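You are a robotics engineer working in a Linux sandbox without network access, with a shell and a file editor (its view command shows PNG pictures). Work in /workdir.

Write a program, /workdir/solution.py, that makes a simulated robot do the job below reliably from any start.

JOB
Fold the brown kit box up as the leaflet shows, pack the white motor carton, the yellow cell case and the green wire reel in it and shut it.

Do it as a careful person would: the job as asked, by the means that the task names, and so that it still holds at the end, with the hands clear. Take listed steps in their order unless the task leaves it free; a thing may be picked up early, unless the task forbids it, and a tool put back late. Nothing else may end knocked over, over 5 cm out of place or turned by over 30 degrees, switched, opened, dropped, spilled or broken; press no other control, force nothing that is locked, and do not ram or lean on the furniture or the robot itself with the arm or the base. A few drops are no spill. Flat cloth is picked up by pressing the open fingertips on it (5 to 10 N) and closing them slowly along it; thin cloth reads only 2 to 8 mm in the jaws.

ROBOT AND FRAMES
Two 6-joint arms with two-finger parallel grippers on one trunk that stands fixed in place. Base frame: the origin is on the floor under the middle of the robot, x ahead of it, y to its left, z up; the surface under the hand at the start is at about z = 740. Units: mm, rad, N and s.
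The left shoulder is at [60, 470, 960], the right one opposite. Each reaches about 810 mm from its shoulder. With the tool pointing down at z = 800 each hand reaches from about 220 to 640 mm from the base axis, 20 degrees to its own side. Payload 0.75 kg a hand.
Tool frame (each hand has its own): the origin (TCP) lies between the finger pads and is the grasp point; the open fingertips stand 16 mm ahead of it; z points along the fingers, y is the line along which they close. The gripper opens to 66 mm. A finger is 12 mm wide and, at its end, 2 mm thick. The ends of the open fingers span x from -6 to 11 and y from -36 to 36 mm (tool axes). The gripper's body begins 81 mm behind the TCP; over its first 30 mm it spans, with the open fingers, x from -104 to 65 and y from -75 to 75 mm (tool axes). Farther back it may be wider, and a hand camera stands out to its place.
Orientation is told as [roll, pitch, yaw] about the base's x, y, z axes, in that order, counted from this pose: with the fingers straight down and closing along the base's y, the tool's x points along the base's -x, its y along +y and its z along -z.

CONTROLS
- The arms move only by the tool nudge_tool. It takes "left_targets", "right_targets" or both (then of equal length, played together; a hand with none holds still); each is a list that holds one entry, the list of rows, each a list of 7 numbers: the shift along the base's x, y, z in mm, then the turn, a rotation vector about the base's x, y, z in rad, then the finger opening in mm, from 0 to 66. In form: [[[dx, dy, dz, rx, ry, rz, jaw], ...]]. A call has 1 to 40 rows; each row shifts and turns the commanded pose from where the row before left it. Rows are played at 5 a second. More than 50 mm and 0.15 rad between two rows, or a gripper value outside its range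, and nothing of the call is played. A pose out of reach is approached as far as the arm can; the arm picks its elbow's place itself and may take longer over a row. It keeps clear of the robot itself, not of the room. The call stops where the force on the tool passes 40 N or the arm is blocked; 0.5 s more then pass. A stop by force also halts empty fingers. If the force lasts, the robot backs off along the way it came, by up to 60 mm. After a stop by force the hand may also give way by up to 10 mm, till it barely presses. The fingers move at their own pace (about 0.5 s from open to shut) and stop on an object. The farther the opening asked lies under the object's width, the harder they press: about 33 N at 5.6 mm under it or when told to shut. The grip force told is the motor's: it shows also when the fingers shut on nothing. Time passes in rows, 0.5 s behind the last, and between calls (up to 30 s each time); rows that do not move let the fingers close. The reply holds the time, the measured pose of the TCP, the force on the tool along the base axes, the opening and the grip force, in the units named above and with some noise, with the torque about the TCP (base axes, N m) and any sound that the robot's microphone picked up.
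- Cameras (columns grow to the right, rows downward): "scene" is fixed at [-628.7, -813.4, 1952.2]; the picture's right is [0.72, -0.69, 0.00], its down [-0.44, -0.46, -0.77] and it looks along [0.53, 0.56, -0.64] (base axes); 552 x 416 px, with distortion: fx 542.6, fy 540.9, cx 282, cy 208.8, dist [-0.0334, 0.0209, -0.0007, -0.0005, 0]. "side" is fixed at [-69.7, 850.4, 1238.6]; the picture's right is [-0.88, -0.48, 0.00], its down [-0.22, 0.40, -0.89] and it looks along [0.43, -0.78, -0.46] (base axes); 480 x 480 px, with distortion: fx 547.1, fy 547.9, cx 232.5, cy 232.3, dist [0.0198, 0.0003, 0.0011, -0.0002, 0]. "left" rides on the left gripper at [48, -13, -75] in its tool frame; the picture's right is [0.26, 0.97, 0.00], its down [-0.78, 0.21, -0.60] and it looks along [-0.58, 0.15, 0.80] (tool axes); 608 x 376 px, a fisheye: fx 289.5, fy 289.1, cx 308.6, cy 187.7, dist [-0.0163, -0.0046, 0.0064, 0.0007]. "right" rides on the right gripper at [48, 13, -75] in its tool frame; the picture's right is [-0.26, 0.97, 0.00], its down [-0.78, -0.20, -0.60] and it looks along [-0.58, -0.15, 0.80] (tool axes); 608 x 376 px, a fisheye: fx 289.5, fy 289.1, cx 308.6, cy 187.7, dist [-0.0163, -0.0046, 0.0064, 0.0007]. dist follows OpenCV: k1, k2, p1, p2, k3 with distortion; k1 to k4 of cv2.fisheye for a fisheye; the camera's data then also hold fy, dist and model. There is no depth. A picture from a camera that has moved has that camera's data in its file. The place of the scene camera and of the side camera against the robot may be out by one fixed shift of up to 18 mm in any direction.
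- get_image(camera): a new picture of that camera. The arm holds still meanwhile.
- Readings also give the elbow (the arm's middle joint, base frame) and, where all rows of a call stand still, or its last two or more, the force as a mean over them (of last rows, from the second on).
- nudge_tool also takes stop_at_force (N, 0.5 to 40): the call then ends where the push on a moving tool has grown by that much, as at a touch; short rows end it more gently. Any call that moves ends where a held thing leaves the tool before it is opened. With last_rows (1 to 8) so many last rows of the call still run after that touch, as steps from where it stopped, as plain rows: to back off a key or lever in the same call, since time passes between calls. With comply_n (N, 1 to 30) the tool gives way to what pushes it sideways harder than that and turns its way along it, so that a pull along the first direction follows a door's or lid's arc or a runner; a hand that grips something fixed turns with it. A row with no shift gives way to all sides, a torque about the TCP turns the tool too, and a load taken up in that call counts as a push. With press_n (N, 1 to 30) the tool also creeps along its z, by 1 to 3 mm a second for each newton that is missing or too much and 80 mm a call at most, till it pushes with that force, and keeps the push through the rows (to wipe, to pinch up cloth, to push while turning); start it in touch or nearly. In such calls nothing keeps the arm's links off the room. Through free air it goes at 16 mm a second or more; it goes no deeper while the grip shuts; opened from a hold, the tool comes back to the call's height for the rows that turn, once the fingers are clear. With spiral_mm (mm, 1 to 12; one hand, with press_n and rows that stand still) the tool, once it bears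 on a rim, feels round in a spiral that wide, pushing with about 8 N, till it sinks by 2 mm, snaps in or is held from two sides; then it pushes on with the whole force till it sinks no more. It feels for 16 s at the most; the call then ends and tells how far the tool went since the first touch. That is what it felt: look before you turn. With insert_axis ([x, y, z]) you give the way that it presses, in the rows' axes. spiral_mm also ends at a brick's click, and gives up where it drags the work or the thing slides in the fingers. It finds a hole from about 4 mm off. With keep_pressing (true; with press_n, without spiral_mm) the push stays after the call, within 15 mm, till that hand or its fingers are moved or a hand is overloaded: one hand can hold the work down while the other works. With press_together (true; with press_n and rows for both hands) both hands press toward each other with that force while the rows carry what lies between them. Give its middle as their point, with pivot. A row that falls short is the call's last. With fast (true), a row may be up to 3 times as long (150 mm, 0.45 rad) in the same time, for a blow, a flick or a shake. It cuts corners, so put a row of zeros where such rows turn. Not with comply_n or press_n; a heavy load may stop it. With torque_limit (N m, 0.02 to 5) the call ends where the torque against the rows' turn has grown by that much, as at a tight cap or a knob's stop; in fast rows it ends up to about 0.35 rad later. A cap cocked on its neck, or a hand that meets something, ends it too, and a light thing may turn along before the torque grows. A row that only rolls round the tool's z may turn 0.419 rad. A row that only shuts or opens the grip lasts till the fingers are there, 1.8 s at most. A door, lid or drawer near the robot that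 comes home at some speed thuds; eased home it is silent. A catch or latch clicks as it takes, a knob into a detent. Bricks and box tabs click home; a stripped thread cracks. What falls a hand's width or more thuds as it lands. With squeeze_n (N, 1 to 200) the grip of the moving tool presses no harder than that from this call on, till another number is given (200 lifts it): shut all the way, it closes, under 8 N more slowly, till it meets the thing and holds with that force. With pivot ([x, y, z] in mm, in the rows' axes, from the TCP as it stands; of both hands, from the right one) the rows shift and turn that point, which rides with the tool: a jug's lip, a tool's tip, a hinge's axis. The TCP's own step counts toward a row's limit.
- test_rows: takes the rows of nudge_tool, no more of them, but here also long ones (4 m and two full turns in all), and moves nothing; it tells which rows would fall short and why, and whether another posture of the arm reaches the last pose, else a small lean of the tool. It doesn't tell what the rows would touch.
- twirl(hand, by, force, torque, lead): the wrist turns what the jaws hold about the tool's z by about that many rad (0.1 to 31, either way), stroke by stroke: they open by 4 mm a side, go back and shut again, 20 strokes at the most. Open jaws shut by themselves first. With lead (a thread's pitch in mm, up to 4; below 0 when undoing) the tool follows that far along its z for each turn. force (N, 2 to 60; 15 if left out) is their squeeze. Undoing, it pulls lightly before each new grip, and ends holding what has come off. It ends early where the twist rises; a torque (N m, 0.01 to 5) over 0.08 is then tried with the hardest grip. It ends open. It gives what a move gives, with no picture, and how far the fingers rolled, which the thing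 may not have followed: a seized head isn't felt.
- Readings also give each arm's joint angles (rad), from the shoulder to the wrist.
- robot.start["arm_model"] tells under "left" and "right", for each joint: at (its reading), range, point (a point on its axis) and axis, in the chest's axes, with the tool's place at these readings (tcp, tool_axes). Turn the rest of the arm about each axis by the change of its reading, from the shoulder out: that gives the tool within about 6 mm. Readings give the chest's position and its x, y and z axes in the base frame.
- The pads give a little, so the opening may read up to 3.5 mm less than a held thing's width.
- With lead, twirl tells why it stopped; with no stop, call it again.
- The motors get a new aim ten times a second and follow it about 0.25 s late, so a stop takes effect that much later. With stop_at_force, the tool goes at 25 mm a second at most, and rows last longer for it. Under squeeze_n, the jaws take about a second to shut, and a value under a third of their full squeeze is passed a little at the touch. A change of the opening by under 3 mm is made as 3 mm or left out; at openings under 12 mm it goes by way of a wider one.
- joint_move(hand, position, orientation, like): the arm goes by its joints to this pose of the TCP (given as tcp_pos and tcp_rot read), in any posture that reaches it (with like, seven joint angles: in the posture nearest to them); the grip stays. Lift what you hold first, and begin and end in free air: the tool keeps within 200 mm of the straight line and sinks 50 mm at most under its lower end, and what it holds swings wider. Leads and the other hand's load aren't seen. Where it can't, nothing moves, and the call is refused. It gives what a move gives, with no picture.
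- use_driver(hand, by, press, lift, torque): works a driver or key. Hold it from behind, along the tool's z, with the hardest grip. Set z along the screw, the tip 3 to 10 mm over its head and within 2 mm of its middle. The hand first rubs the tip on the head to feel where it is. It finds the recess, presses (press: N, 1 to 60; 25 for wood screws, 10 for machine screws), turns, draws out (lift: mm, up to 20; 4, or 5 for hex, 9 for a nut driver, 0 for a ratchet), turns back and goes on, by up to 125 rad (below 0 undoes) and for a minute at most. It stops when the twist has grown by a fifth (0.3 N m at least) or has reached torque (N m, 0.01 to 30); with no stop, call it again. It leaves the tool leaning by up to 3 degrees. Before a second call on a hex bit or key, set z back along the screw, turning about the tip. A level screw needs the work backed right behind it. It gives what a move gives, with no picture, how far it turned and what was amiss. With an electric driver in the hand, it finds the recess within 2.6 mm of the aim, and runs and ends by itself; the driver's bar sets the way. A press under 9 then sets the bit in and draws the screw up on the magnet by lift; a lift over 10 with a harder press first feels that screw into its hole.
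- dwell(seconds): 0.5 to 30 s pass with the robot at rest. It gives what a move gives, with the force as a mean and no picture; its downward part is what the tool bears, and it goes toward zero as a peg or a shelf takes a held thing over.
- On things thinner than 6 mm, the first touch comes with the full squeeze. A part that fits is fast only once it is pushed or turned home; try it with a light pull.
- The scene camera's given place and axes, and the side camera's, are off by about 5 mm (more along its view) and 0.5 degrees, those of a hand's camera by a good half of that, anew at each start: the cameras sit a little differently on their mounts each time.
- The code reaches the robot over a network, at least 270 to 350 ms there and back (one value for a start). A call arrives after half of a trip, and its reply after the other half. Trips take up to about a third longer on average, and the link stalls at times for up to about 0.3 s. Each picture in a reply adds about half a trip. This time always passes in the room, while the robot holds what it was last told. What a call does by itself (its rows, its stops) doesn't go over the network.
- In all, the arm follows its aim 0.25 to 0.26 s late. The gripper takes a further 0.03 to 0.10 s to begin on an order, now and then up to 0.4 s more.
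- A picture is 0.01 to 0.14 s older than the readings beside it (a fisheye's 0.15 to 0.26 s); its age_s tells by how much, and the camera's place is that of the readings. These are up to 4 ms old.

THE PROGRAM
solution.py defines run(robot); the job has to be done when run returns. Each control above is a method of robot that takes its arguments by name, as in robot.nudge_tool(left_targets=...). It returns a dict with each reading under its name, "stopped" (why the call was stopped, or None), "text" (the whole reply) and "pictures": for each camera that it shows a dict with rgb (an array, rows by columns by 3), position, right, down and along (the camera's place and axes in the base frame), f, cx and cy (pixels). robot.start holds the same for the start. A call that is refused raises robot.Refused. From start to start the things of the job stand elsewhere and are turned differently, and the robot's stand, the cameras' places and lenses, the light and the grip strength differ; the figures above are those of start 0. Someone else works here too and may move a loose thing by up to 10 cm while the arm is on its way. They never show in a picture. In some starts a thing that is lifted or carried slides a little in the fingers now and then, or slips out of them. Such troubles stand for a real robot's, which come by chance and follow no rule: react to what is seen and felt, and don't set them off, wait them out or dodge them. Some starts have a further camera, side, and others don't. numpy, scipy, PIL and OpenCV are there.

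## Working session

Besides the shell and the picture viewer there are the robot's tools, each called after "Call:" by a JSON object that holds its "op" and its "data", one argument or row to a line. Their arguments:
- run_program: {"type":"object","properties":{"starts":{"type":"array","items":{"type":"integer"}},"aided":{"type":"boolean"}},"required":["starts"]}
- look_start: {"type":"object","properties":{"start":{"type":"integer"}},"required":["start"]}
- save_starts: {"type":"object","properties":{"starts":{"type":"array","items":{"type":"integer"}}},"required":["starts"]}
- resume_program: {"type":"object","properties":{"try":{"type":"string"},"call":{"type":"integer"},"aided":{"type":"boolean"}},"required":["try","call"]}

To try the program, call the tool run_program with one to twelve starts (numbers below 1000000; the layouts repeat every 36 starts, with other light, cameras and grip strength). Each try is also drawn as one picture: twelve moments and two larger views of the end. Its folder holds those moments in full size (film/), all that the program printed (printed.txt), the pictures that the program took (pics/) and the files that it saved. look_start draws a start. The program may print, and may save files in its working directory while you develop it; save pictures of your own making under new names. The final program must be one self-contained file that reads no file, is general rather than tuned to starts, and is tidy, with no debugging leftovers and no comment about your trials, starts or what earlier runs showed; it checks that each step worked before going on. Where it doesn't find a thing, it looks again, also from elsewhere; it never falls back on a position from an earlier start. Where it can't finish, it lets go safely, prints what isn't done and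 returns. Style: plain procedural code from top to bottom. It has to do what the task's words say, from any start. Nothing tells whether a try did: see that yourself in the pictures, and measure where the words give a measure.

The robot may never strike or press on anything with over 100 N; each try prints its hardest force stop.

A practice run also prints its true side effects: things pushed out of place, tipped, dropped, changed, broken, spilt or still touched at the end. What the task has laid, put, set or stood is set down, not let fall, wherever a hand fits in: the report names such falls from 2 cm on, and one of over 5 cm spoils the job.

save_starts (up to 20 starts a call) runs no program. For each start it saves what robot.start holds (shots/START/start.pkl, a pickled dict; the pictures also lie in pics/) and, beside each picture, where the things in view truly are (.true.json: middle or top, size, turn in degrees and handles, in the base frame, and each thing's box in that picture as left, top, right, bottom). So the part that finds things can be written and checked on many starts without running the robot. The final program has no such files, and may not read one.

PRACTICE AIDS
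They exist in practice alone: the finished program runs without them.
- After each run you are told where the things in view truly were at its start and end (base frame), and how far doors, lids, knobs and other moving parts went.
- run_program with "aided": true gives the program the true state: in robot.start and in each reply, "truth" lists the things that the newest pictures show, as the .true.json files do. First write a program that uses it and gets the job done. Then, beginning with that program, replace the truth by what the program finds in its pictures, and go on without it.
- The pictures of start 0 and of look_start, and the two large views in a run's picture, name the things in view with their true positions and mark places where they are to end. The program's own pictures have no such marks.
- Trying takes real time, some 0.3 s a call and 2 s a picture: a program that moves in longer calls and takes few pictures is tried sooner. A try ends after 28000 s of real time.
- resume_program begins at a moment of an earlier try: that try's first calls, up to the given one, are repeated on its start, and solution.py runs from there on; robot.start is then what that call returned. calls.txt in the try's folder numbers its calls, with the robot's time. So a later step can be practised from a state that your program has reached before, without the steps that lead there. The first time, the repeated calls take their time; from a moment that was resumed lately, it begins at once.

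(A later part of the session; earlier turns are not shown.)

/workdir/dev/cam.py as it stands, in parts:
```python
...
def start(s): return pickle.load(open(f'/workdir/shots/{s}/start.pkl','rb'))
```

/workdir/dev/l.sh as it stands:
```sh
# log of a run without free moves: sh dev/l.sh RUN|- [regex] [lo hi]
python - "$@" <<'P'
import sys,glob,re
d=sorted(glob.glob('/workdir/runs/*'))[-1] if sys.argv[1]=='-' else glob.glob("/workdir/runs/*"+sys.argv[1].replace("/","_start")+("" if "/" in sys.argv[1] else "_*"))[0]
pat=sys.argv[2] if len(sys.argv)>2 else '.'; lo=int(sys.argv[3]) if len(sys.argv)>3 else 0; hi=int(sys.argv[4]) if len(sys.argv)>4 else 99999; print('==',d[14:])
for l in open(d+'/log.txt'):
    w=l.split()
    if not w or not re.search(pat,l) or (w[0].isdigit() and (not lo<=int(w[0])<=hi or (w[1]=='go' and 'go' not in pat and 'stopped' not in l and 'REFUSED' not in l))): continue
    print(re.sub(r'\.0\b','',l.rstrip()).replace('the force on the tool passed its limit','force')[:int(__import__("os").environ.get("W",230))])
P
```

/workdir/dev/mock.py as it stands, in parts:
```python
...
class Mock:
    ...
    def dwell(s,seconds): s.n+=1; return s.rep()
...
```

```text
start 32: the program did not end by itself; ended at 113 s after 70 calls; force stops 0; side effects: none; picture: runs/106_start32/film.png
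truly, at the start (base frame, mm): brown kit box middle [326.0, 74.0, 741.0], turned -168.0 degrees; white motor carton middle [499.0, 311.0, 755.0], turned -75.0 degrees; brown kit box inside top [326.0, 72.0, 743.0], turned -168.0 degrees; yellow cell case middle [384.0, -451.0, 751.0], turned 110.0 degrees; green wire reel middle [309.0, 411.0, 754.0], turned 113.0 degrees; brown kit box inner wall middle [291.0, 242.0, 741.0], turned to 0.0 degrees (shut 90.0, open 0.0); brown kit box wall top middle [297.0, 215.0, 741.0], turned to -0.0 degrees (shut 90.0, open 0.0); brown kit box left front ear middle [411.0, 211.0, 741.0], turned to -0.0 degrees (shut 90.0, open 0.0); brown kit box front wall middle [302.0, 188.0, 741.0], turned to -0.0 degrees (shut 90.0, open 0.0); brown kit box right back ear middle [240.0, -62.0, 741.0], turned to 0.0 degrees (shut 90.0, open 0.0); brown kit box right front ear middle [193.0, 167.0, 741.0], turned to -0.0 degrees (shut 90.0, open 0.0); brown kit box back wall middle [349.0, -40.0, 741.0], turned to -0.0 degrees (shut 90.0, open 0.0); brown kit box right lid wing middle [273.0, -172.0, 741.0], turned to 0.0 degrees (shut 90.0, open 0.0); brown kit box left side middle [435.0, 96.0, 741.0], turned to 0.0 degrees (shut 90.0, open 0.0); brown kit box lid middle [371.0, -149.0, 741.0], turned to 0.0 degrees (shut 90.0, open 0.0); brown kit box right side middle [217.0, 51.0, 741.0], turned to 0.0 degrees (shut 90.0, open 0.0)
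truly, at the end (base frame, mm): brown kit box middle [326.0, 74.0, 741.0], turned -168.0 degrees; white motor carton middle [499.0, 311.0, 755.0], turned -75.0 degrees; brown kit box inside top [326.0, 72.0, 743.0], turned -168.0 degrees; yellow cell case middle [384.0, -451.0, 751.0], turned 110.0 degrees; green wire reel middle [309.0, 411.0, 754.0], turned 113.0 degrees; brown kit box back wall middle [349.0, -40.0, 741.0], turned to -0.0 degrees (shut 90.0, open 0.0); brown kit box right back ear middle [240.0, -62.0, 741.0], turned to 0.0 degrees (shut 90.0, open 0.0); brown kit box left back ear middle [458.0, -18.0, 741.0], turned to 0.0 degrees (shut 90.0, open 0.0); brown kit box lid middle [371.0, -149.0, 741.0], turned to 0.0 degrees (shut 90.0, open 0.0); brown kit box right side middle [217.0, 51.0, 741.0], turned to 0.0 degrees (shut 90.0, open 0.0); brown kit box left side middle [435.0, 96.0, 741.0], turned to 0.0 degrees (shut 90.0, open 0.0); brown kit box right lid wing middle [273.0, -172.0, 741.0], turned to 0.0 degrees (shut 90.0, open 0.0); brown kit box left lid wing middle [471.0, -132.0, 741.0], turned to 0.0 degrees (shut 90.0, open 0.0); brown kit box front wall middle [302.0, 188.0, 741.0], turned to -0.0 degrees (shut 90.0, open 0.0); brown kit box lid flap middle [392.0, -253.0, 741.0], turned to 0.0 degrees (shut 90.0, open 0.0); brown kit box right front ear middle [193.0, 167.0, 741.0], turned to -0.0 degrees (shut 90.0, open 0.0)
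truly, parts that move: brown kit box inner wall turns from 90 (shut) to 0 (open) degrees: 0 at the start, 0 to 0 on the way, 0 at the end; brown kit box wall top turns from 90 (shut) to 0 (open) degrees: -0 at the start, -0 to -0 on the way, -0 at the end; brown kit box left front ear turns from 90 (shut) to 0 (open) degrees: -0 at the start, -0 to -0 on the way, -0 at the end; brown kit box front wall turns from 90 (shut) to 0 (open) degrees: -0 at the start, -0 to -0 on the way, -0 at the end; brown kit box right back ear turns from 90 (shut) to 0 (open) degrees: 0 at the start, 0 to 0 on the way, 0 at the end; brown kit box right front ear turns from 90 (shut) to 0 (open) degrees: -0 at the start, -0 to -0 on the way, -0 at the end; brown kit box back wall turns from 90 (shut) to 0 (open) degrees: -0 at the start, -0 to -0 on the way, -0 at the end; brown kit box right lid wing turns from 90 (shut) to 0 (open) degrees: 0 at the start, 0 to 0 on the way, 0 at the end

start 33: the program ran to its end; ended at 1487 s after 685 calls; force stops 0; side effects: none; picture: runs/106_start33/film.png
truly, at the start (base frame, mm): brown kit box middle [442.0, 103.0, 741.0], turned 144.0 degrees; white motor carton middle [517.0, 388.0, 755.0], turned -101.0 degrees; brown kit box inside top [441.0, 102.0, 743.0], turned 144.0 degrees; yellow cell case middle [461.0, -284.0, 751.0], turned 27.0 degrees; green wire reel middle [378.0, 453.0, 754.0], turned 160.0 degrees; brown kit box back wall middle [374.0, 9.0, 741.0], turned to -0.0 degrees (shut 90.0, open 0.0); brown kit box lid middle [309.0, -80.0, 741.0], turned to 0.0 degrees (shut 90.0, open 0.0); brown kit box right back ear middle [285.0, 75.0, 741.0], turned to 0.0 degrees (shut 90.0, open 0.0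); brown kit box left back ear middle [464.0, -56.0, 741.0], turned to 0.0 degrees (shut 90.0, open 0.0); brown kit box right lid wing middle [225.0, -24.0, 741.0], turned to 0.0 degrees (shut 90.0, open 0.0); brown kit box left lid wing middle [388.0, -143.0, 741.0], turned to 0.0 degrees (shut 90.0, open 0.0); brown kit box right side middle [352.0, 169.0, 741.0], turned to 0.0 degrees (shut 90.0, open 0.0); brown kit box left side middle [532.0, 38.0, 741.0], turned to 0.0 degrees (shut 90.0, open 0.0); brown kit box lid flap middle [246.0, -166.0, 741.0], turned to 0.0 degrees (shut 90.0, open 0.0); brown kit box right front ear middle [422.0, 264.0, 741.0], turned to -0.0 degrees (shut 90.0, open 0.0); brown kit box front wall middle [511.0, 197.0, 741.0], turned to -0.0 degrees (shut 90.0, open 0.0)
truly, at the end (base frame, mm): brown kit box middle [484.0, 5.0, 741.0], turned 91.0 degrees; white motor carton middle [503.0, 34.0, 758.0], turned -178.0 degrees; brown kit box inside top [482.0, 5.0, 743.0], turned 91.0 degrees; yellow cell case middle [504.0, -29.0, 754.0], turned 1.0 degrees; green wire reel middle [433.0, 0.0, 757.0], turned 162.0 degrees; brown kit box right lid wing middle [479.0, 87.0, 769.0], turned to 88.0 degrees (shut 90.0, open 0.0); brown kit box right side middle [482.0, 91.0, 766.0], turned to 90.9 degrees (shut 90.0, open 0.0); brown kit box left lid wing middle [484.0, -78.0, 769.0], turned to 88.1 degrees (shut 90.0, open 0.0); brown kit box left side middle [486.0, -81.0, 766.0], turned to 91.2 degrees (shut 90.0, open 0.0); brown kit box left back ear middle [397.0, -56.0, 765.0], turned to 89.6 degrees (shut 90.0, open 0.0); brown kit box right back ear middle [394.0, 61.0, 766.0], turned to 89.6 degrees (shut 90.0, open 0.0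); brown kit box lid middle [479.0, 4.0, 788.0], turned to 91.9 degrees (shut 90.0, open 0.0); brown kit box right front ear middle [571.0, 64.0, 766.0], turned to 89.6 degrees (shut 90.0, open 0.0); brown kit box back wall middle [392.0, 2.0, 766.0], turned to 89.7 degrees (shut 90.0, open 0.0); brown kit box left front ear middle [574.0, -50.0, 765.0], turned to 89.6 degrees (shut 90.0, open 0.0); brown kit box wall top middle [573.0, 7.0, 791.0], turned to 89.6 degrees (shut 90.0, open 0.0)
truly, parts that move: brown kit box back wall turns from 90 (shut) to 0 (open) degrees: -0 at the start, -2.2 to 90.5 on the way, 89.7 at the end; brown kit box lid turns from 90 (shut) to 0 (open) degrees: 0 at the start, -1.1 to 92 on the way, 91.9 at the end; brown kit box right back ear turns from 90 (shut) to 0 (open) degrees: 0 at the start, -75 to 154.2 on the way, 89.6 at the end; brown kit box left back ear turns from 90 (shut) to 0 (open) degrees: 0 at the start, -74.7 to 154.2 on the way, 89.6 at the end; brown kit box right lid wing turns from 90 (shut) to 0 (open) degrees: 0 at the start, 0 to 134.5 on the way, 88 at the end; brown kit box left lid wing turns from 90 (shut) to 0 (open) degrees: 0 at the start, 0 to 132.8 on the way, 88.1 at the end; brown kit box right side turns from 90 (shut) to 0 (open) degrees: 0 at the start, 0 to 159.9 on the way, 90.9 at the end; brown kit box left side turns from 90 (shut) to 0 (open) degrees: 0 at the start, 0 to 159.8 on the way, 91.2 at the end
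folding the side+ panel: the side+ panel slipped from the fingers
The box is folded, packed and shut.

start 34: the program ran to its end; ended at 1384 s after 646 calls; force stops 0; side effects: none; picture: runs/106_start34/film.png
truly, at the start (base frame, mm): brown kit box middle [378.0, 143.0, 741.0], turned 150.0 degrees; white motor carton middle [511.0, 390.0, 755.0], turned -3.0 degrees; brown kit box inside top [377.0, 142.0, 743.0], turned 150.0 degrees; yellow cell case middle [418.0, -418.0, 751.0], turned -4.0 degrees; green wire reel middle [368.0, 364.0, 754.0], turned 170.0 degrees; brown kit box left lid wing middle [352.0, -107.0, 741.0], turned to 0.0 degrees (shut 90.0, open 0.0); brown kit box left back ear middle [417.0, -12.0, 741.0], turned to 0.0 degrees (shut 90.0, open 0.0); brown kit box lid middle [265.0, -54.0, 741.0], turned to -0.0 degrees (shut 90.0, open 0.0); brown kit box back wall middle [320.0, 42.0, 741.0], turned to -0.0 degrees (shut 90.0, open 0.0); brown kit box lid flap middle [213.0, -146.0, 741.0], turned to 0.0 degrees (shut 90.0, open 0.0); brown kit box right front ear middle [340.0, 301.0, 741.0], turned to -0.0 degrees (shut 90.0, open 0.0); brown kit box inner wall middle [463.0, 293.0, 741.0], turned to -0.0 degrees (shut 90.0, open 0.0); brown kit box right lid wing middle [176.0, -7.0, 741.0], turned to 0.0 degrees (shut 90.0, open 0.0); brown kit box wall top middle [449.0, 269.0, 741.0], turned to -0.0 degrees (shut 90.0, open 0.0); brown kit box left side middle [474.0, 88.0, 741.0], turned to 0.0 degrees (shut 90.0, open 0.0); brown kit box front wall middle [435.0, 245.0, 741.0], turned to -0.0 degrees (shut 90.0, open 0.0)
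truly, at the end (base frame, mm): brown kit box middle [465.0, 15.0, 741.0], turned 91.0 degrees; white motor carton middle [485.0, 47.0, 758.0], turned -179.0 degrees; brown kit box inside top [464.0, 15.0, 743.0], turned 91.0 degrees; yellow cell case middle [482.0, -18.0, 754.0], turned -179.0 degrees; green wire reel middle [414.0, 14.0, 757.0], turned -174.0 degrees; brown kit box right lid wing middle [461.0, 98.0, 769.0], turned to 87.9 degrees (shut 90.0, open 0.0); brown kit box right side middle [463.0, 102.0, 766.0], turned to 90.4 degrees (shut 90.0, open 0.0); brown kit box left lid wing middle [465.0, -67.0, 770.0], turned to 88.1 degrees (shut 90.0, open 0.0); brown kit box left side middle [467.0, -70.0, 766.0], turned to 91.3 degrees (shut 90.0, open 0.0); brown kit box right back ear middle [376.0, 72.0, 766.0], turned to 89.6 degrees (shut 90.0, open 0.0); brown kit box left back ear middle [379.0, -45.0, 765.0], turned to 90.1 degrees (shut 90.0, open 0.0); brown kit box right front ear middle [552.0, 75.0, 766.0], turned to 89.6 degrees (shut 90.0, open 0.0); brown kit box lid middle [460.0, 15.0, 789.0], turned to 91.8 degrees (shut 90.0, open 0.0); brown kit box left front ear middle [555.0, -39.0, 765.0], turned to 89.6 degrees (shut 90.0, open 0.0); brown kit box back wall middle [374.0, 13.0, 766.0], turned to 89.4 degrees (shut 90.0, open 0.0); brown kit box wall top middle [554.0, 18.0, 791.0], turned to 86.9 degrees (shut 90.0, open 0.0)
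truly, parts that move: brown kit box left lid wing turns from 90 (shut) to 0 (open) degrees: 0 at the start, 0 to 133.8 on the way, 88.1 at the end; brown kit box left back ear turns from 90 (shut) to 0 (open) degrees: 0 at the start, -76.7 to 156.6 on the way, 90.1 at the end; brown kit box lid turns from 90 (shut) to 0 (open) degrees: -0 at the start, -1.1 to 92 on the way, 91.8 at the end; brown kit box back wall turns from 90 (shut) to 0 (open) degrees: -0 at the start, -2.2 to 90.5 on the way, 89.4 at the end; brown kit box lid flap turns from 90 (shut) to 0 (open) degrees: 0 at the start, 0 to 168.2 on the way, 98.3 at the end; brown kit box right front ear turns from 90 (shut) to 0 (open) degrees: -0 at the start, -69.3 to 153.9 on the way, 89.6 at the end; brown kit box inner wall turns from 90 (shut) to 0 (open) degrees: -0 at the start, -0 to 138.7 on the way, 92.3 at the end; brown kit box right lid wing turns from 90 (shut) to 0 (open) degrees: 0 at the start, 0 to 132 on the way, 87.9 at the end
The box is folded, packed and shut.

start 35: the program ran to its end; ended at 1181 s after 607 calls; force stops 6, the hardest at 44 N; side effects: none; picture: runs/106_start35/film.png
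truly, at the start (base frame, mm): brown kit box middle [448.0, -92.0, 741.0], turned 25.0 degrees; white motor carton middle [588.0, 508.0, 755.0], turned -163.0 degrees; brown kit box inside top [448.0, -90.0, 743.0], turned 25.0 degrees; yellow cell case middle [533.0, -349.0, 751.0], turned 58.0 degrees; green wire reel middle [360.0, 354.0, 754.0], turned 59.0 degrees; brown kit box left side middle [348.0, -139.0, 741.0], turned to 0.0 degrees (shut 90.0, open 0.0); brown kit box left back ear middle [299.0, -34.0, 741.0], turned to 0.0 degrees (shut 90.0, open 0.0); brown kit box back wall middle [399.0, 13.0, 741.0], turned to -0.0 degrees (shut 90.0, open 0.0); brown kit box left front ear middle [398.0, -245.0, 741.0], turned to -0.0 degrees (shut 90.0, open 0.0); brown kit box lid middle [352.0, 114.0, 741.0], turned to 0.0 degrees (shut 90.0, open 0.0); brown kit box left lid wing middle [259.0, 74.0, 741.0], turned to 0.0 degrees (shut 90.0, open 0.0); brown kit box lid flap middle [307.0, 210.0, 741.0], turned to 0.0 degrees (shut 90.0, open 0.0); brown kit box front wall middle [498.0, -197.0, 741.0], turned to -0.0 degrees (shut 90.0, open 0.0); brown kit box right lid wing middle [442.0, 160.0, 741.0], turned to 0.0 degrees (shut 90.0, open 0.0); brown kit box right side middle [549.0, -45.0, 741.0], turned to 0.0 degrees (shut 90.0, open 0.0); brown kit box wall top middle [510.0, -222.0, 741.0], turned to -0.0 degrees (shut 90.0, open 0.0)
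truly, at the end (base frame, mm): brown kit box middle [446.0, -40.0, 742.0], turned 1.0 degrees; white motor carton middle [588.0, 508.0, 755.0], turned -163.0 degrees; brown kit box inside top [446.0, -38.0, 743.0], turned 1.0 degrees; yellow cell case middle [532.0, -374.0, 751.0], turned 0.0 degrees; green wire reel middle [354.0, 383.0, 754.0], turned 44.0 degrees; brown kit box wall top middle [448.0, -128.0, 790.0], turned to 91.9 degrees (shut 90.0, open 0.0); brown kit box left front ear middle [391.0, -130.0, 765.0], turned to 89.6 degrees (shut 90.0, open 0.0); brown kit box front wall middle [448.0, -132.0, 766.0], turned to 89.4 degrees (shut 90.0, open 0.0); brown kit box inner wall middle [448.0, -125.0, 766.0], turned to 87.3 degrees (shut 90.0, open 0.0); brown kit box left side middle [360.0, -42.0, 766.0], turned to 91.4 degrees (shut 90.0, open 0.0); brown kit box right front ear middle [505.0, -127.0, 765.0], turned to 89.6 degrees (shut 90.0, open 0.0); brown kit box right side middle [532.0, -38.0, 766.0], turned to 91.4 degrees (shut 90.0, open 0.0); brown kit box left back ear middle [385.0, 47.0, 765.0], turned to 88.6 degrees (shut 90.0, open 0.0); brown kit box right back ear middle [502.0, 50.0, 765.0], turned to 89.8 degrees (shut 90.0, open 0.0); brown kit box back wall middle [443.0, 76.0, 742.0], turned to -0.1 degrees (shut 90.0, open 0.0); brown kit box left lid wing middle [339.0, 188.0, 742.0], turned to 0.1 degrees (shut 90.0, open 0.0)
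truly, parts that move: brown kit box left side turns from 90 (shut) to 0 (open) degrees: 0 at the start, 0 to 159.9 on the way, 91.4 at the end; brown kit box left back ear turns from 90 (shut) to 0 (open) degrees: 0 at the start, -75.1 to 154.5 on the way, 88.6 at the end; brown kit box back wall turns from 90 (shut) to 0 (open) degrees: -0 at the start, -1.8 to 0.9 on the way, -0.1 at the end; brown kit box left front ear turns from 90 (shut) to 0 (open) degrees: -0 at the start, -75.2 to 154.7 on the way, 89.6 at the end; brown kit box lid turns from 90 (shut) to 0 (open) degrees: 0 at the start, -0.8 to 0.6 on the way, -0 at the end; brown kit box left lid wing turns from 90 (shut) to 0 (open) degrees: 0 at the start, 0 to 0.2 on the way, 0.1 at the end; brown kit box lid flap turns from 90 (shut) to 0 (open) degrees: 0 at the start, 0 to 0.3 on the way, 0.3 at the end; brown kit box front wall turns from 90 (shut) to 0 (open) degrees: -0 at the start, -3.8 to 90.7 on the way, 89.4 at the end
folding the side+ panel: stopped in row 18 (right hand): the force on the tool passed its limit at 40 N (the readings are from after the stop); the commanded pose is now the measured one
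folding the side+ panel: the side+ panel slipped from the fingers
pressing the tabs home: stopped in row 3 (left hand): the force on the tool passed its limit at 40 N (the readings are from after the stop); the commanded pose is now the measured one
pressing the tabs home: stopped in row 3 (left hand): the force on the tool passed its limit at 40 N (the readings are from after the stop); the commanded pose is now the measured one
pressing the tabs home: stopped in row 3 (left hand): the force on the tool passed its limit at 44 N (the readings are from after the stop); the commanded pose is now the measured one
pressing the tabs home: stopped in row 3 (left hand): the force on the tool passed its limit at 40 N (the readings are from after the stop); the commanded pose is now the measured one
rolling the front wall: a pose is out of reach
letting go with the left hand: a pose is out of reach
rolling the front wall: a pose is out of reach
letting go with the left hand: a pose is out of reach
Not done: stopped in row 6 (left hand): the force on the tool passed its limit at 40 N (the readings are from after the stop) (hand on the other arm); the commanded pose is now the measured one.
```

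```bash
cd /workdir; tail -8 runs/106_start32/log.txt | cut -c1-300; cat runs/106_start32/printed.txt | tail -5; free -m; for s in 28 35; do W=250 sh dev/l.sh 106/$s "press_tabs|LOOK \('front',\)|TEST|pinch_wall" | sed 's/r\[[^]]*\]//g' | head -42; done
```

```text
48 go calibrate:737 r [12.6 297.2 133.7] d[0.8 -0.3 -0.5] r[0.2 0.1 -0.3] F[-8 -3 -2] g66.0  
51 go calibrate:737 r [-7.5 199.4 122.7] d[0.8 -0.4 0.2] r[-0.2 0.1 -0.1] F[7 6 -1] g66.0  
54 go calibrate:737 r [17.9 251.1 136.9] d[-0.9 -0.6 -0.5] r[-0.0 0.3 0.4] F[-7 -3 -2] g66.0  
57 go calibrate:737 r [25.4 184.2 106.4] d[-0.3 -0.9 -1.0] r[-0.2 -0.0 0.1] F[6 6 0] g66.0  
60 go calibrate:737 r [-11.8 258.0 136.9] d[-0.2 0.6 -0.5] r[0.0 0.1 -0.2] F[-7 -2 -2] g66.0  
63 go calibrate:737 r [-19.3 212.3 160.6] d[1.0 -0.7 0.2] r[-0.2 0.1 0.1] F[7 5 -2] g66.0  
66 go calibrate:737 r [-12.8 181.0 131.9] d[-0.6 -0.7 -0.2] r[-0.3 0.2 -0.1] F[7 6 -0] g66.0  
69 go calibrate:737 r [5.4 108.7 139.4] d[0.4 0.4 0.8] r[-0.0 -0.0 -0.1] F[10 13 -2] g66.0  
               total        used        free      shared  buff/cache   available
Mem:            3984         393        3105          13         726        3590
Swap:              0           0           0
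== 106_start28
340 pinch_wall:994 l [-43.6 -83.5 22.1] d[1.4 4.6 2.1]  F[-7 9 -2] g13.8
348 press_tabs:1007 l [-45.7 -89.1 21.1] d[-0.7 -1 2.1]  F[-1 -0 12] g8.5 | r [67.3 -86.7 53] d[2.5 0.8 -1.1]  F[3 8 18] g0
350 press_tabs:1012 l [-46.7 -88.6 20] d[-1.7 -0.5 3]  F[7 -5 16] g9 | r [67.8 -86.4 52.2] d[3 1.1 -0.9]  F[5 13 25] g0
352 press_tabs:1012 l [-46.1 -89.2 18.1] d[-1.1 -1.1 1.1]  F[6 -5 14] g8.8 | r [67.1 -86.2 51.4] d[2.3 1.3 -1.6]  F[4 11 32] g0
354 press_tabs:1012 l [-46.1 -89.6 14.9] d[-1.1 -1.5 -2.1]  F[-2 2 9] g9 | r [67.9 -86.1 50] d[3.1 1.4 -3]  F[5 15 31] g0
356 press_tabs:1012 l [-45.7 -89.1 14.9] d[-0.7 -1 -2.1]  F[-1 1 10] g9 | r [67.8 -85.4 49.3] d[3 2.1 -3.8]  F[6 17 34] g0
358 press_tabs:1012 l [-45.3 -89 14.4] d[-0.3 -0.9 -2.6]  F[-0 -0 0] g9.2 | r [64.4 -87 54.1] d[-0.4 0.6 1.1]  F[-0 -1 1] g0 stopped in row 3 (right hand): force at 40 N (the reading
360 press_tabs:1020 l [-45.5 -87.3 18.9] d[-0.5 0.8 -0.1]  F[-3 1 -4] g15 | r [66.6 -86.6 73.7] d[1.8 0.9 -5.3]  F[-1 -0 -5] g0
364 press_tabs:1007 l [-45.9 -88 20] d[-0.9 0.1 1]  F[-3 -1 7] g8.8 | r [66.5 -90.2 50.8] d[1.7 0.8 -3.3]  F[5 15 18] g0
366 press_tabs:1012 l [-46.2 -88.5 20] d[-1.2 -0.4 3]  F[-0 -1 17] g8.8 | r [66.1 -90.9 50] d[1.3 0.2 -3.1]  F[3 8 29] g0
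368 press_tabs:1012 l [-45.6 -88.1 19.5] d[-0.6 0 2.5]  F[-3 0 16] g8.8 | r [66.4 -91 49.9] d[1.6 0.1 -3.2]  F[-3 -5 35] g0
370 press_tabs:1012 l [-46.5 -87.8 20.6] d[-1.5 0.3 3.6]  F[-2 1 17] g8.8 | r [66.7 -91.1 49.3] d[1.9 -0.1 -3.7]  F[1 4 36] g0
372 press_tabs:1012 l [-46 -88.6 19.5] d[-1 -0.5 2.5]  F[3 -1 4] g8.8 | r [65.8 -91.1 51] d[1 -0.1 -2]  F[1 2 6] g0 stopped in row 3 (right hand): force at 41 N (the reading
374 press_tabs:1020 l [-45.6 -86.8 20.6] d[-0.6 1.3 1.6]  F[-9 8 -4] g14.8 | r [67.2 -91 76.8] d[2.4 0.1 -2.3]  F[-1 -3 -5] g0
378 press_tabs:1007 l [-45.3 -87.5 20.8] d[-0.3 0.6 1.8]  F[4 -5 8] g9.2 | r [65.2 -93.1 50.5] d[0.4 1.2 -3.6]  F[3 8 16] g0
380 press_tabs:1012 l [-44 -88.3 13.8] d[1 -0.2 -3.2]  F[0 -1 9] g9.5 | r [66.6 -94 50.5] d[1.7 0.3 -2.6]  F[4 10 26] g0
382 press_tabs:1012 l [-43.1 -88.5 11.7] d[1.9 -0.4 -5.3]  F[-0 -1 8] g9.2 | r [66.6 -94.1 50.2] d[1.8 0.2 -2.9]  F[3 8 31] g0
384 press_tabs:1012 l [-42.9 -88.3 11.7] d[2.1 -0.2 -5.3]  F[-4 3 11] g8.5 | r [66.5 -94.7 51.1] d[1.7 -0.4 -2]  F[2 6 36] g0
386 press_tabs:1012 l [-43.2 -88.6 11.7] d[1.8 -0.5 -5.3]  F[-1 2 12] g8.5 | r [66.7 -94.4 49.8] d[1.9 -0.1 -3.3]  F[-0 -1 37] g0
388 press_tabs:1012 l [-43.2 -88.6 11.7] d[1.8 -0.5 -5.3]  F[2 -1 3] g8.5 | r [64.7 -93.9 51] d[-0.1 0.4 -2.1]  F[2 4 6] g0 stopped in row 3 (right hand): force at 41 N (the reading
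390 press_tabs:1020 l [-45.1 -88.1 20.8] d[-0.1 -0 1.8]  F[-2 2 -4] g14.5 | r [65.2 -94.9 76.6] d[0.4 -0.5 -2.5]  F[-1 -0 -5] g0
394 press_tabs:1007 l [-45.4 -88 22.9] d[-0.4 0.1 3.9]  F[7 -7 9] g9.2 | r [68.7 -82.7 49.7] d[3.9 1.6 -4.4]  F[1 4 17] g0
396 press_tabs:1012 l [-45.2 -88.6 16] d[-0.2 -0.5 -1]  F[-3 1 10] g9.5 | r [69.2 -82.3 48.2] d[4.4 2 -4.8]  F[5 9 24] g1.2
398 press_tabs:1012 l [-45.2 -88.5 15] d[-0.2 -0.4 -2]  F[-2 2 10] g9 | r [69.1 -82 48.1] d[4.3 2.3 -4.9]  F[6 11 29] g2
400 press_tabs:1012 l [-44.8 -89.1 14.4] d[0.2 -1 -2.6]  F[-3 3 9] g9 | r [69.2 -82.5 48.3] d[4.4 1.8 -4.8]  F[1 -3 34] g2
402 press_tabs:1012 l [-45 -89 14.4] d[0 -0.9 -2.6]  F[-4 3 9] g9 | r [69.4 -82.4 47.9] d[4.6 2 -5.1]  F[7 15 34] g2.2
404 press_tabs:1012 l [-44.1 -88.3 13.9] d[0.9 -0.2 -3.1]  F[1 -1 3] g9 | r [68.7 -82.7 49.5] d[3.9 1.6 -3.6]  F[0 1 5] g2.5 stopped in row 3 (right hand): force at 40 N (the reading
406 press_tabs:1020 l [-46.6 -88.9 18.1] d[-1.6 -0.8 -0.9]  F[1 -1 -5] g15 | r [66.6 -84.7 76.6] d[1.7 -0.4 -2.5]  F[-0 0 -5] g0
418 LOOK ('front',) [434.3 50.3 181.4] err [-0.2 -7.2 -0.8] front=59/89 top=34/93 inner=74/86 side+=93/91 fear+=92/90 bear+=90/89 side-=93/92? fear-=92/90 bear-=90/90?
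428 pinch_wall:994 l [-44.6 -88.1 17.3] d[0.4 0 -2.7]  F[-9 9 -7] g8.5
436 press_tabs:1007 l [-45.2 -88.9 17.4] d[-0.2 -0.8 -1.6]  F[-4 2 9] g9 | r [66.8 -86.9 50.4] d[2 1.8 -3.6]  F[2 9 15] g0
438 press_tabs:1012 l [-44.8 -89.7 16.3] d[0.2 -1.6 -0.7]  F[2 -2 11] g9 | r [67 -87 49.2] d[2.2 1.7 -3.8]  F[-4 -5 25] g0
440 press_tabs:1012 l [-45.1 -89.5 16.6] d[-0.1 -1.4 -0.4]  F[1 -1 12] g9 | r [67.9 -87.1 49.4] d[3.1 1.6 -3.7]  F[4 12 27] g0
442 press_tabs:1012 l [-45.3 -89.8 16.6] d[-0.3 -1.7 -0.4]  F[1 -1 12] g9 | r [67 -87.4 49.9] d[2.2 1.3 -3.1]  F[0 0 35] g0
444 press_tabs:1012 l [-44.5 -89.5 15.5] d[0.5 -1.4 -1.5]  F[-2 0 10] g9 | r [67 -87 50] d[2.2 1.6 -3]  F[3 9 35] g0
446 press_tabs:1012 l [-45.2 -90.3 15.5] d[-0.2 -2.2 -1.5]  F[-1 1 13] g9 | r [67.4 -87.8 49.4] d[2.6 0.9 -3.6]  F[3 11 37] g0
448 press_tabs:1014 l [-52.6 -82.6 35.7] d[-7.6 5.5 18.7]  F[1 -1 -6] g15
449 press_tabs:1020 TEST right hand would fall short: row 2, 3, 4, 5 (row 2: the arm would meet the other arm; short by 8 mm and 0.017 rad; no clear posture reaches the last pose from here; it does with the tool turned by [0.192, -0.175, -0.017] rad 
452 let_go:1328 TEST right hand would fall short: row 4, 5, 6 (row 4: the arm would meet the other arm; short by 21 mm and 0 rad; no clear posture reaches the last pose from here; it does with the tool turned by [0.401, -0.349, -0.052] rad about the 
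460 LOOK ('front',) [432.5 49.7 179.1] err [0.2 -7 -1] front=55/89 top=35/94 inner=75/86 side+=93/91 fear+=92/90 bear+=90/89 side-=93/92 fear-=92/90 bear-=90/90?
470 pinch_wall:994 l [-44.8 -88.7 17.6] d[0.2 -0.6 -2.4]  F[-11 10 -4] g8.5
== 106_start35
435 pinch_wall:994 l [-44.5 -84.5 22.2] d[0.5 3.6 2.2]  F[-7 7 -0] g12.5
443 press_tabs:1007 l [-44.2 -87.2 20.1] d[0.8 0.9 1.1]  F[1 -1 8] g8.5 | r [66.5 -86.1 52.5] d[1.7 0.4 -1.5]  F[-2 -2 17] g0
445 press_tabs:1012 l [-43.9 -86.4 15.3] d[1.1 1.7 -1.7]  F[-3 3 10] g9 | r [66.7 -85.8 51.7] d[1.8 0.7 -1.4]  F[-0 -1 25] g0
447 press_tabs:1012 l [-44 -87.7 13.7] d[1 0.4 -3.3]  F[0 2 10] g9 | r [67 -86 50.4] d[2.2 0.5 -2.6]  F[1 2 28] g0
449 press_tabs:1012 l [-43.5 -88.1 12.1] d[1.5 0 -4.9]  F[-1 2 8] g9 | r [67.4 -84.9 49.5] d[2.6 1.6 -3.5]  F[6 15 31] g0
451 press_tabs:1012 l [-43.1 -88.2 11] d[1.9 -0.1 -6]  F[-1 2 8] g9 | r [66.7 -85.2 48.2] d[1.9 1.3 -4.8]  F[2 6 34] g0
453 press_tabs:1012 l [-43.1 -88.2 11] d[1.9 -0.1 -6]  F[1 -0 1] g9 | r [64.4 -85.9 52.5] d[-0.4 0.6 -0.6]  F[1 3 0] g0 stopped in row 3 (left hand): force at 40 N (the readings
455 press_tabs:1020 l [-46.2 -89.2 20.5] d[-1.2 -1.1 1.5]  F[1 -0 -4] g15 | r [67.4 -85.5 75.9] d[2.6 1 -3.2]  F[1 2 -5] g0
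459 press_tabs:1007 l [-48.5 -88.6 21.2] d[-3.5 -0.5 2.2]  F[-1 0 13] g8.7 | r [67.1 -89.6 49.7] d[2.3 0.4 -4.4]  F[3 8 15] g0
461 press_tabs:1012 l [-48.2 -88.8 20.1] d[-3.2 -0.7 3.1]  F[-2 2 20] g8.7 | r [66.4 -89.3 49] d[1.6 0.7 -4.1]  F[3 8 25] g0
463 press_tabs:1012 l [-48.3 -87.9 20.1] d[-3.3 0.2 3.1]  F[-4 2 18] g8.7 | r [66.7 -89.1 49.5] d[1.9 0.9 -3.6]  F[5 12 29] g0
465 press_tabs:1012 l [-48.1 -88.1 19.6] d[-3.1 0 2.6]  F[-2 2 18] g8.7 | r [66.9 -89.4 48.8] d[2 0.6 -4.3]  F[5 13 31] g0
467 press_tabs:1012 l [-48.5 -88.5 19.6] d[-3.5 -0.4 2.6]  F[-3 1 19] g8.5 | r [67.4 -89.3 48.1] d[2.6 0.7 -5]  F[8 17 34] g0
469 press_tabs:1012 l [-48.5 -88.5 20.4] d[-3.5 -0.4 3.4]  F[5 -2 4] g8.7 | r [66.6 -90.5 49.9] d[1.8 -0.5 -3.2]  F[4 8 5] g0 stopped in row 3 (left hand): force at 40 N (the readings
471 press_tabs:1020 l [-45.5 -87.7 20.6] d[-0.5 0.4 1.6]  F[1 -2 -4] g14.7 | r [65.9 -90.4 78.3] d[1.1 -0.4 -0.7]  F[0 1 -4] g0
475 press_tabs:1007 l [-46.5 -87.6 21.1] d[-1.5 0.5 2.1]  F[8 -8 11] g8.7 | r [64.2 -91.5 49.5] d[-0.6 1.7 -4.6]  F[-3 -3 15] g0
477 press_tabs:1012 l [-47.3 -87.4 20.6] d[-2.3 0.7 3.6]  F[2 -2 18] g8.7 | r [64.6 -91.7 48.3] d[-0.2 1.6 -4.8]  F[2 7 27] g0
479 press_tabs:1012 l [-47.6 -87.2 20.9] d[-2.6 0.9 3.9]  F[1 -2 18] g8.7 | r [64.3 -91.6 48.4] d[-0.5 1.7 -4.7]  F[-4 -6 31] g0
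481 press_tabs:1012 l [-47.6 -87.2 20.9] d[-2.6 0.9 3.9]  F[1 -2 18] g8.7 | r [64.3 -91.8 48.5] d[-0.5 1.5 -4.6]  F[4 9 35] g0
483 press_tabs:1012 l [-47 -87.7 20.6] d[-2 0.4 3.6]  F[4 -3 4] g8.8 | r [64.2 -92.5 50.3] d[-0.6 0.8 -2.8]  F[3 8 2] g0 stopped in row 3 (left hand): force at 44 N (the readings
485 press_tabs:1020 l [-46.1 -86 20.6] d[-1.1 2.1 1.6]  F[-6 5 -4] g14.7 | r [64.8 -91.5 77.8] d[-0 1.8 -1.3]  F[0 2 -6] g0
489 press_tabs:1007 l [-45.1 -86.8 19.5] d[-0.1 1.3 0.5]  F[-3 2 8] g9.2 | r [65.5 -84 50.1] d[0.7 -0.7 -4]  F[2 4 17] g0
491 press_tabs:1012 l [-42.3 -87.5 10.4] d[2.7 0.6 -6.6]  F[2 0 7] g9.4 | r [65.3 -83.7 49.1] d[0.5 -0.4 -4]  F[3 5 27] g0
493 press_tabs:1012 l [-41.7 -88.1 8.3] d[3.3 0 -8.7]  F[1 0 7] g9.1 | r [65.5 -83.2 48.5] d[0.7 0.1 -4.5]  F[5 14 30] g0
495 press_tabs:1012 l [-41.7 -88.1 8.3] d[3.3 0 -8.7]  F[0 -0 6] g9.1 | r [65.7 -83.1 48.6] d[0.9 0.2 -4.5]  F[5 9 34] g0
497 press_tabs:1012 l [-41.5 -88.2 7.7] d[3.5 -0.1 -9.3]  F[0 -0 8] g9.1 | r [65.8 -83 47.3] d[1 0.4 -5.8]  F[-2 -2 36] g0
499 press_tabs:1012 l [-41.2 -88.5 7.7] d[3.8 -0.4 -9.3]  F[1 -0 2] g9.2 | r [65.2 -83.9 50.2] d[0.4 -0.6 -2.8]  F[2 5 5] g0 stopped in row 3 (left hand): force at 40 N (the readings
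501 press_tabs:1020 l [-45.3 -88.1 19] d[-0.3 0 -0]  F[-1 1 -6] g15.1 | r [64.6 -84 80.8] d[-0.2 -0.7 1.8]  F[-2 -3 -4] g0
513 LOOK ('front',) [442.7 46.6 181.1] err [-7.9 -3.4 -0.3] front=58/89 top=32/93 inner=74/86 side+=95/92 fear+=92/90 bear+=91/89 side-=93/92? fear-=91/90 bear-=90/90?
523 pinch_wall:994 l [-44.5 -87.3 18.9] d[0.5 0.8 -1.1]  F[-8 8 -4] g8.4
531 press_tabs:1007 l [-45.4 -89.2 18.4] d[-0.4 -1.1 -0.6]  F[5 -4 6] g9 | r [66.8 -88.3 49.5] d[2 1.4 -4.6]  F[2 8 15] g0
533 press_tabs:1012 l [-46 -89.5 15.8] d[-1 -1.4 -1.2]  F[0 1 10] g9 | r [66.3 -87.4 48.6] d[1.5 2.3 -4.4]  F[5 13 24] g0
535 press_tabs:1012 l [-45.4 -88.7 15.8] d[-0.4 -0.6 -1.2]  F[0 1 10] g9 | r [66.3 -87.6 49] d[1.5 2.1 -4]  F[1 6 30] g0
537 press_tabs:1012 l [-45.3 -89.2 15.5] d[-0.3 -1.1 -1.5]  F[-1 0 9] g9 | r [66.8 -88 48.3] d[2 1.7 -4.8]  F[4 12 33] g0
539 press_tabs:1012 l [-45 -89.4 14.5] d[-0 -1.3 -2.5]  F[-5 4 9] g9 | r [67 -88.2 48.3] d[2.2 1.4 -4.7]  F[7 17 34] g0
541 press_tabs:1012 l [-44.8 -89.5 13.9] d[0.2 -1.4 -3.1]  F[-4 2 8] g9 | r [67 -89.3 48.6] d[2.2 0.4 -4.4]  F[-2 -2 38] g0
543 press_tabs:1014 l [-54.4 -83.4 36.6] d[-9.4 4.7 19.6]  F[1 -2 -4] g15.1
544 press_tabs:1020 TEST left hand would fall short: row 2, 3, 4, 5 (row 2: the arm would meet the other arm; short by 12 mm and 0.017 rad; no clear posture reaches the last pose from here; it does with the tool turned by [-0.192, -0.175, 0.035] rad 
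547 let_go:1328 TEST left hand would fall short: row 4, 5, 6 (row 4: the arm would meet the other arm; short by 21 mm and 0 rad; no clear posture reaches the last pose from here; it does with the tool turned by [-0.384, -0.349, 0.07] rad about the ba
555 LOOK ('front',) [440.4 45.7 177.9] err [-7.6 -2.4 -0.3] front=40/89 top=39/92 inner=85/87 side+=95/92 fear+=92/90 bear+=91/89 side-=93/92 fear-=91/90 bear-=90/90?
577 pinch_wall:994 l [-45 -88 17.6] d[0 0.1 -2.4]  F[-11 8 -4] g8.4
```

```bash
cd /workdir; for s in 16 22 27 28 29 30 31 33 34 35; do echo "== $s"; grep -n "heard" runs/106_start$s/log.txt | sed 's/r\[[^]]*\]//g' | cut -c1-220; done; ls runs/106_start28; sed -n 350,360p runs/106_start28/calls.txt; for s in 29 31; do W=250 sh dev/l.sh 106/$s "press_tabs|LOOK \('front',\)|TEST|pinch_wall" | sed 's/r\[[^]]*\]//g' | head -16; done
```

```text
== 16
183:389 press_tabs:1012 l [-45.8 -90.9 12.1] d[-0.8 -2.8 -4.9]  F[0 1 7] g9.0 | r [68.1 -86.7 51.8] d[3.3 0.7 -1.2]  F[3 9 33] g0.0  ['heard: click, click']
== 22
164:353 press_tabs:1012 l [-45.8 -88.0 14.1] d[-0.8 0.1 -2.9]  F[-0 1 9] g9.0 | r [66.0 -85.2 49.2] d[1.2 1.6 -3.8]  F[3 7 33] g0.0  ['heard: click, click']
== 27
153:331 press_tabs:1012 l [-47.3 -90.8 10.9] d[-2.3 -2.7 -6.1]  F[-2 3 7] g9.1 | r [65.7 -86.8 50.5] d[0.9 2.7 -2.6]  F[3 12 32] g0.0  ['heard: click, click']
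== 28
== 29
== 30
152:330 press_tabs:1012 l [-43.9 -90.2 12.6] d[1.1 -2.1 -4.4]  F[-3 2 5] g9.1 | r [65.2 -87.6 51.4] d[0.4 1.1 -1.7]  F[2 9 33] g0.0  ['heard: click, click']
== 31
== 33
173:370 press_tabs:1012 l [-47.0 -88.4 15.3] d[-2.0 -0.3 -1.7]  F[-5 3 10] g9.2 | r [65.6 -86.3 51.1] d[0.8 0.6 -2.0]  F[-3 -6 36] g0.0  ['heard: click, click']
== 34
148:319 press_tabs:1012 l [-44.1 -89.6 13.2] d[0.9 -1.5 -3.8]  F[2 -0 6] g9.2 | r [65.7 -85.9 50.5] d[0.9 1.9 -2.6]  F[2 9 33] g0.0  ['heard: click, click']
== 35
calls.txt
film
film.png
log.txt
pics
printed.txt
rec.pkl
solution.py
350 769.1 s nudge_tool
351 769.7 s test_rows
352 771.3 s nudge_tool
353 771.9 s test_rows
354 773.5 s nudge_tool
355 774.1 s test_rows
356 775.8 s nudge_tool
357 776.4 s test_rows
358 778.5 s nudge_tool
359 779.1 s test_rows
360 781.4 s nudge_tool
== 106_start29
483 pinch_wall:994 l [-43.9 -81.3 22.1] d[1.1 6.8 2.1]  F[-10 12 -3] g15.8
491 press_tabs:1007 l [-46.4 -89.1 20.7] d[-1.4 -1 1.7]  F[-0 0 10] g8.7 | r [67.3 -87.9 53.3] d[2.5 -0.5 -0.7]  F[-0 2 19] g0
493 press_tabs:1012 l [-45.6 -90.4 14.2] d[-0.6 -2.3 -2.8]  F[0 1 10] g9.2 | r [66.1 -88.4 52.2] d[1.3 -1.1 -0.8]  F[3 8 26] g0
495 press_tabs:1012 l [-45.5 -90.5 12.6] d[-0.5 -2.4 -4.4]  F[4 -3 10] g9 | r [66.2 -88.3 51.9] d[1.4 -0.9 -1.2]  F[3 8 35] g0
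497 press_tabs:1012 l [-45.2 -91 10.2] d[-0.2 -2.9 -6.8]  F[0 -1 8] g9 | r [66.6 -87.1 50.7] d[1.8 0.2 -2.4]  F[6 14 33] g0
499 press_tabs:1012 l [-45.1 -91.6 9.1] d[-0.1 -3.5 -7.9]  F[1 -1 6] g9 | r [66.7 -87.6 49.7] d[1.9 -0.3 -3.4]  F[-1 -1 38] g0
501 press_tabs:1012 l [-44.1 -90.5 9.1] d[0.9 -2.4 -7.9]  F[-0 0 0] g8.8 | r [65.5 -88.8 53.3] d[0.7 -1.4 0.2]  F[-1 0 2] g0
503 press_tabs:1014 l [-53.6 -83.7 34.2] d[-8.6 4.4 17.2]  F[-2 0 -3] g14.3
504 press_tabs:1020 TEST right hand would fall short: row 3, 4, 5 (row 3: the arm would meet the other arm; short by 34 mm and 0.017 rad; another posture of the arm reaches the last pose)
507 let_go:1328 TEST right hand would fall short: row 5, 6 (row 5: the arm would meet the other arm; short by 19 mm and 0 rad; no clear posture reaches the last pose from here; it does with the tool turned by [0.192, -0.175, -0.035] rad about the bas
515 LOOK ('front',) [441.8 46.6 181.5] err [1.4 -4.3 -0.8] front=61/89 top=28/93 inner=76/86 side+=93/91 fear+=92/90 bear+=90/89 side-=94/92 fear-=90/90 bear-=90/90?
537 pinch_wall:994 l [-44.1 -86.3 16.9] d[0.9 1.8 -3.1]  F[-12 12 -6] g8.7
545 press_tabs:1007 l [-45.4 -90.2 16.1] d[-0.4 -2.1 -2.9]  F[6 -5 5] g8.8 | r [67.8 -87.4 50.6] d[3 1.6 -3.5]  F[3 7 15] g0
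547 press_tabs:1012 l [-45.4 -90.2 16.1] d[-0.4 -2.1 -0.9]  F[-1 2 12] g9 | r [67.8 -88.1 50.1] d[3 1 -2.9]  F[7 12 25] g0
549 press_tabs:1012 l [-45.9 -89.7 15.6] d[-0.9 -1.6 -1.4]  F[-0 1 12] g8.8 | r [67.1 -87.8 50.5] d[2.3 1.2 -2.5]  F[2 4 32] g0
== 106_start31
374 pinch_wall:994 l [-44.5 -84.4 21.4] d[0.5 3.7 1.4]  F[-8 8 1] g13
382 press_tabs:1007 l [-45.9 -88 21.1] d[-0.9 0.1 2.1]  F[5 -3 9] g8.6 | r [64.5 -86.6 54.1] d[-0.3 0.9 -0]  F[-2 -3 18] g0
384 press_tabs:1012 l [-46.3 -89.1 19] d[-1.3 -1 2]  F[3 -3 16] g8.8 | r [63.9 -86 53.3] d[-0.9 1.5 0.3]  F[-3 -4 26] g0
386 press_tabs:1012 l [-46.1 -89 18.2] d[-1.1 -0.9 1.2]  F[3 0 12] g9.1 | r [64.5 -85.2 52] d[-0.3 2.2 -1]  F[1 8 27] g0
388 press_tabs:1012 l [-45.4 -89 14.4] d[-0.4 -0.9 -2.6]  F[1 0 9] g9.1 | r [64.8 -84.9 51.1] d[0 2.5 -2]  F[-0 6 33] g0
390 press_tabs:1012 l [-45.4 -88.6 14.4] d[-0.4 -0.5 -2.6]  F[1 -0 10] g9.1 | r [64.2 -84.6 50.6] d[-0.6 2.8 -2.5]  F[2 11 37] g0
392 press_tabs:1012 l [-44.3 -87.6 13.9] d[0.7 0.5 -3.1]  F[1 -1 0] g9.1 | r [63.1 -86.2 53.2] d[-1.7 1.3 0.2]  F[-2 -1 0] g0 stopped in row 3 (right hand): force at 40 N (the reading
394 press_tabs:1020 l [-46 -89.4 19.7] d[-1 -1.3 0.7]  F[-1 1 -4] g15 | r [67 -86.1 75.1] d[2.2 1.4 -4]  F[0 -0 -4] g0
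398 press_tabs:1007 l [-47.2 -89 21.9] d[-2.2 -0.9 2.9]  F[-3 2 12] g8.6 | r [66.7 -88.8 50.6] d[1.9 2.2 -3.5]  F[1 6 16] g0
400 press_tabs:1012 l [-47 -89.2 21.4] d[-2 -1.1 4.4]  F[-0 1 20] g8.6 | r [65.7 -89.1 51.7] d[0.9 1.9 -1.4]  F[1 5 28] g0
402 press_tabs:1012 l [-47.3 -88.9 21.9] d[-2.3 -0.8 4.9]  F[0 -1 20] g8.6 | r [65.7 -89.8 51.9] d[0.9 1.2 -1.2]  F[-2 -3 32] g0
404 press_tabs:1012 l [-47.4 -88.9 21.7] d[-2.4 -0.8 4.7]  F[-0 -0 19] g8.6 | r [66 -89.5 51.6] d[1.2 1.5 -1.5]  F[4 14 34] g0
406 press_tabs:1012 l [-47.6 -88.4 21.7] d[-2.6 -0.3 4.7]  F[0 0 19] g8.6 | r [66.1 -88.8 50.4] d[1.3 2.1 -2.7]  F[4 15 35] g0
408 press_tabs:1012 l [-47.6 -88.5 21.7] d[-2.6 -0.4 4.7]  F[4 -2 4] g8.6 | r [65.9 -89.5 51.2] d[1.1 1.4 -1.8]  F[1 1 5] g0 stopped in row 3 (right hand): force at 40 N (the reading
410 press_tabs:1020 l [-45.6 -89.4 17.6] d[-0.6 -1.3 -1.4]  F[9 -7 1] g14.6 | r [65.4 -91.3 79.5] d[0.6 -0.4 0.4]  F[0 1 -3] g0
```

```bash
cd /workdir; cat > solution.py <<'E'
def run(robot):
    print({k:v for k,v in robot.start.items() if k not in('pictures','truth','arm_model')})
    print(robot.dwell(seconds=0.5)['text'][-200:])
E
```

```text
(no output)
```

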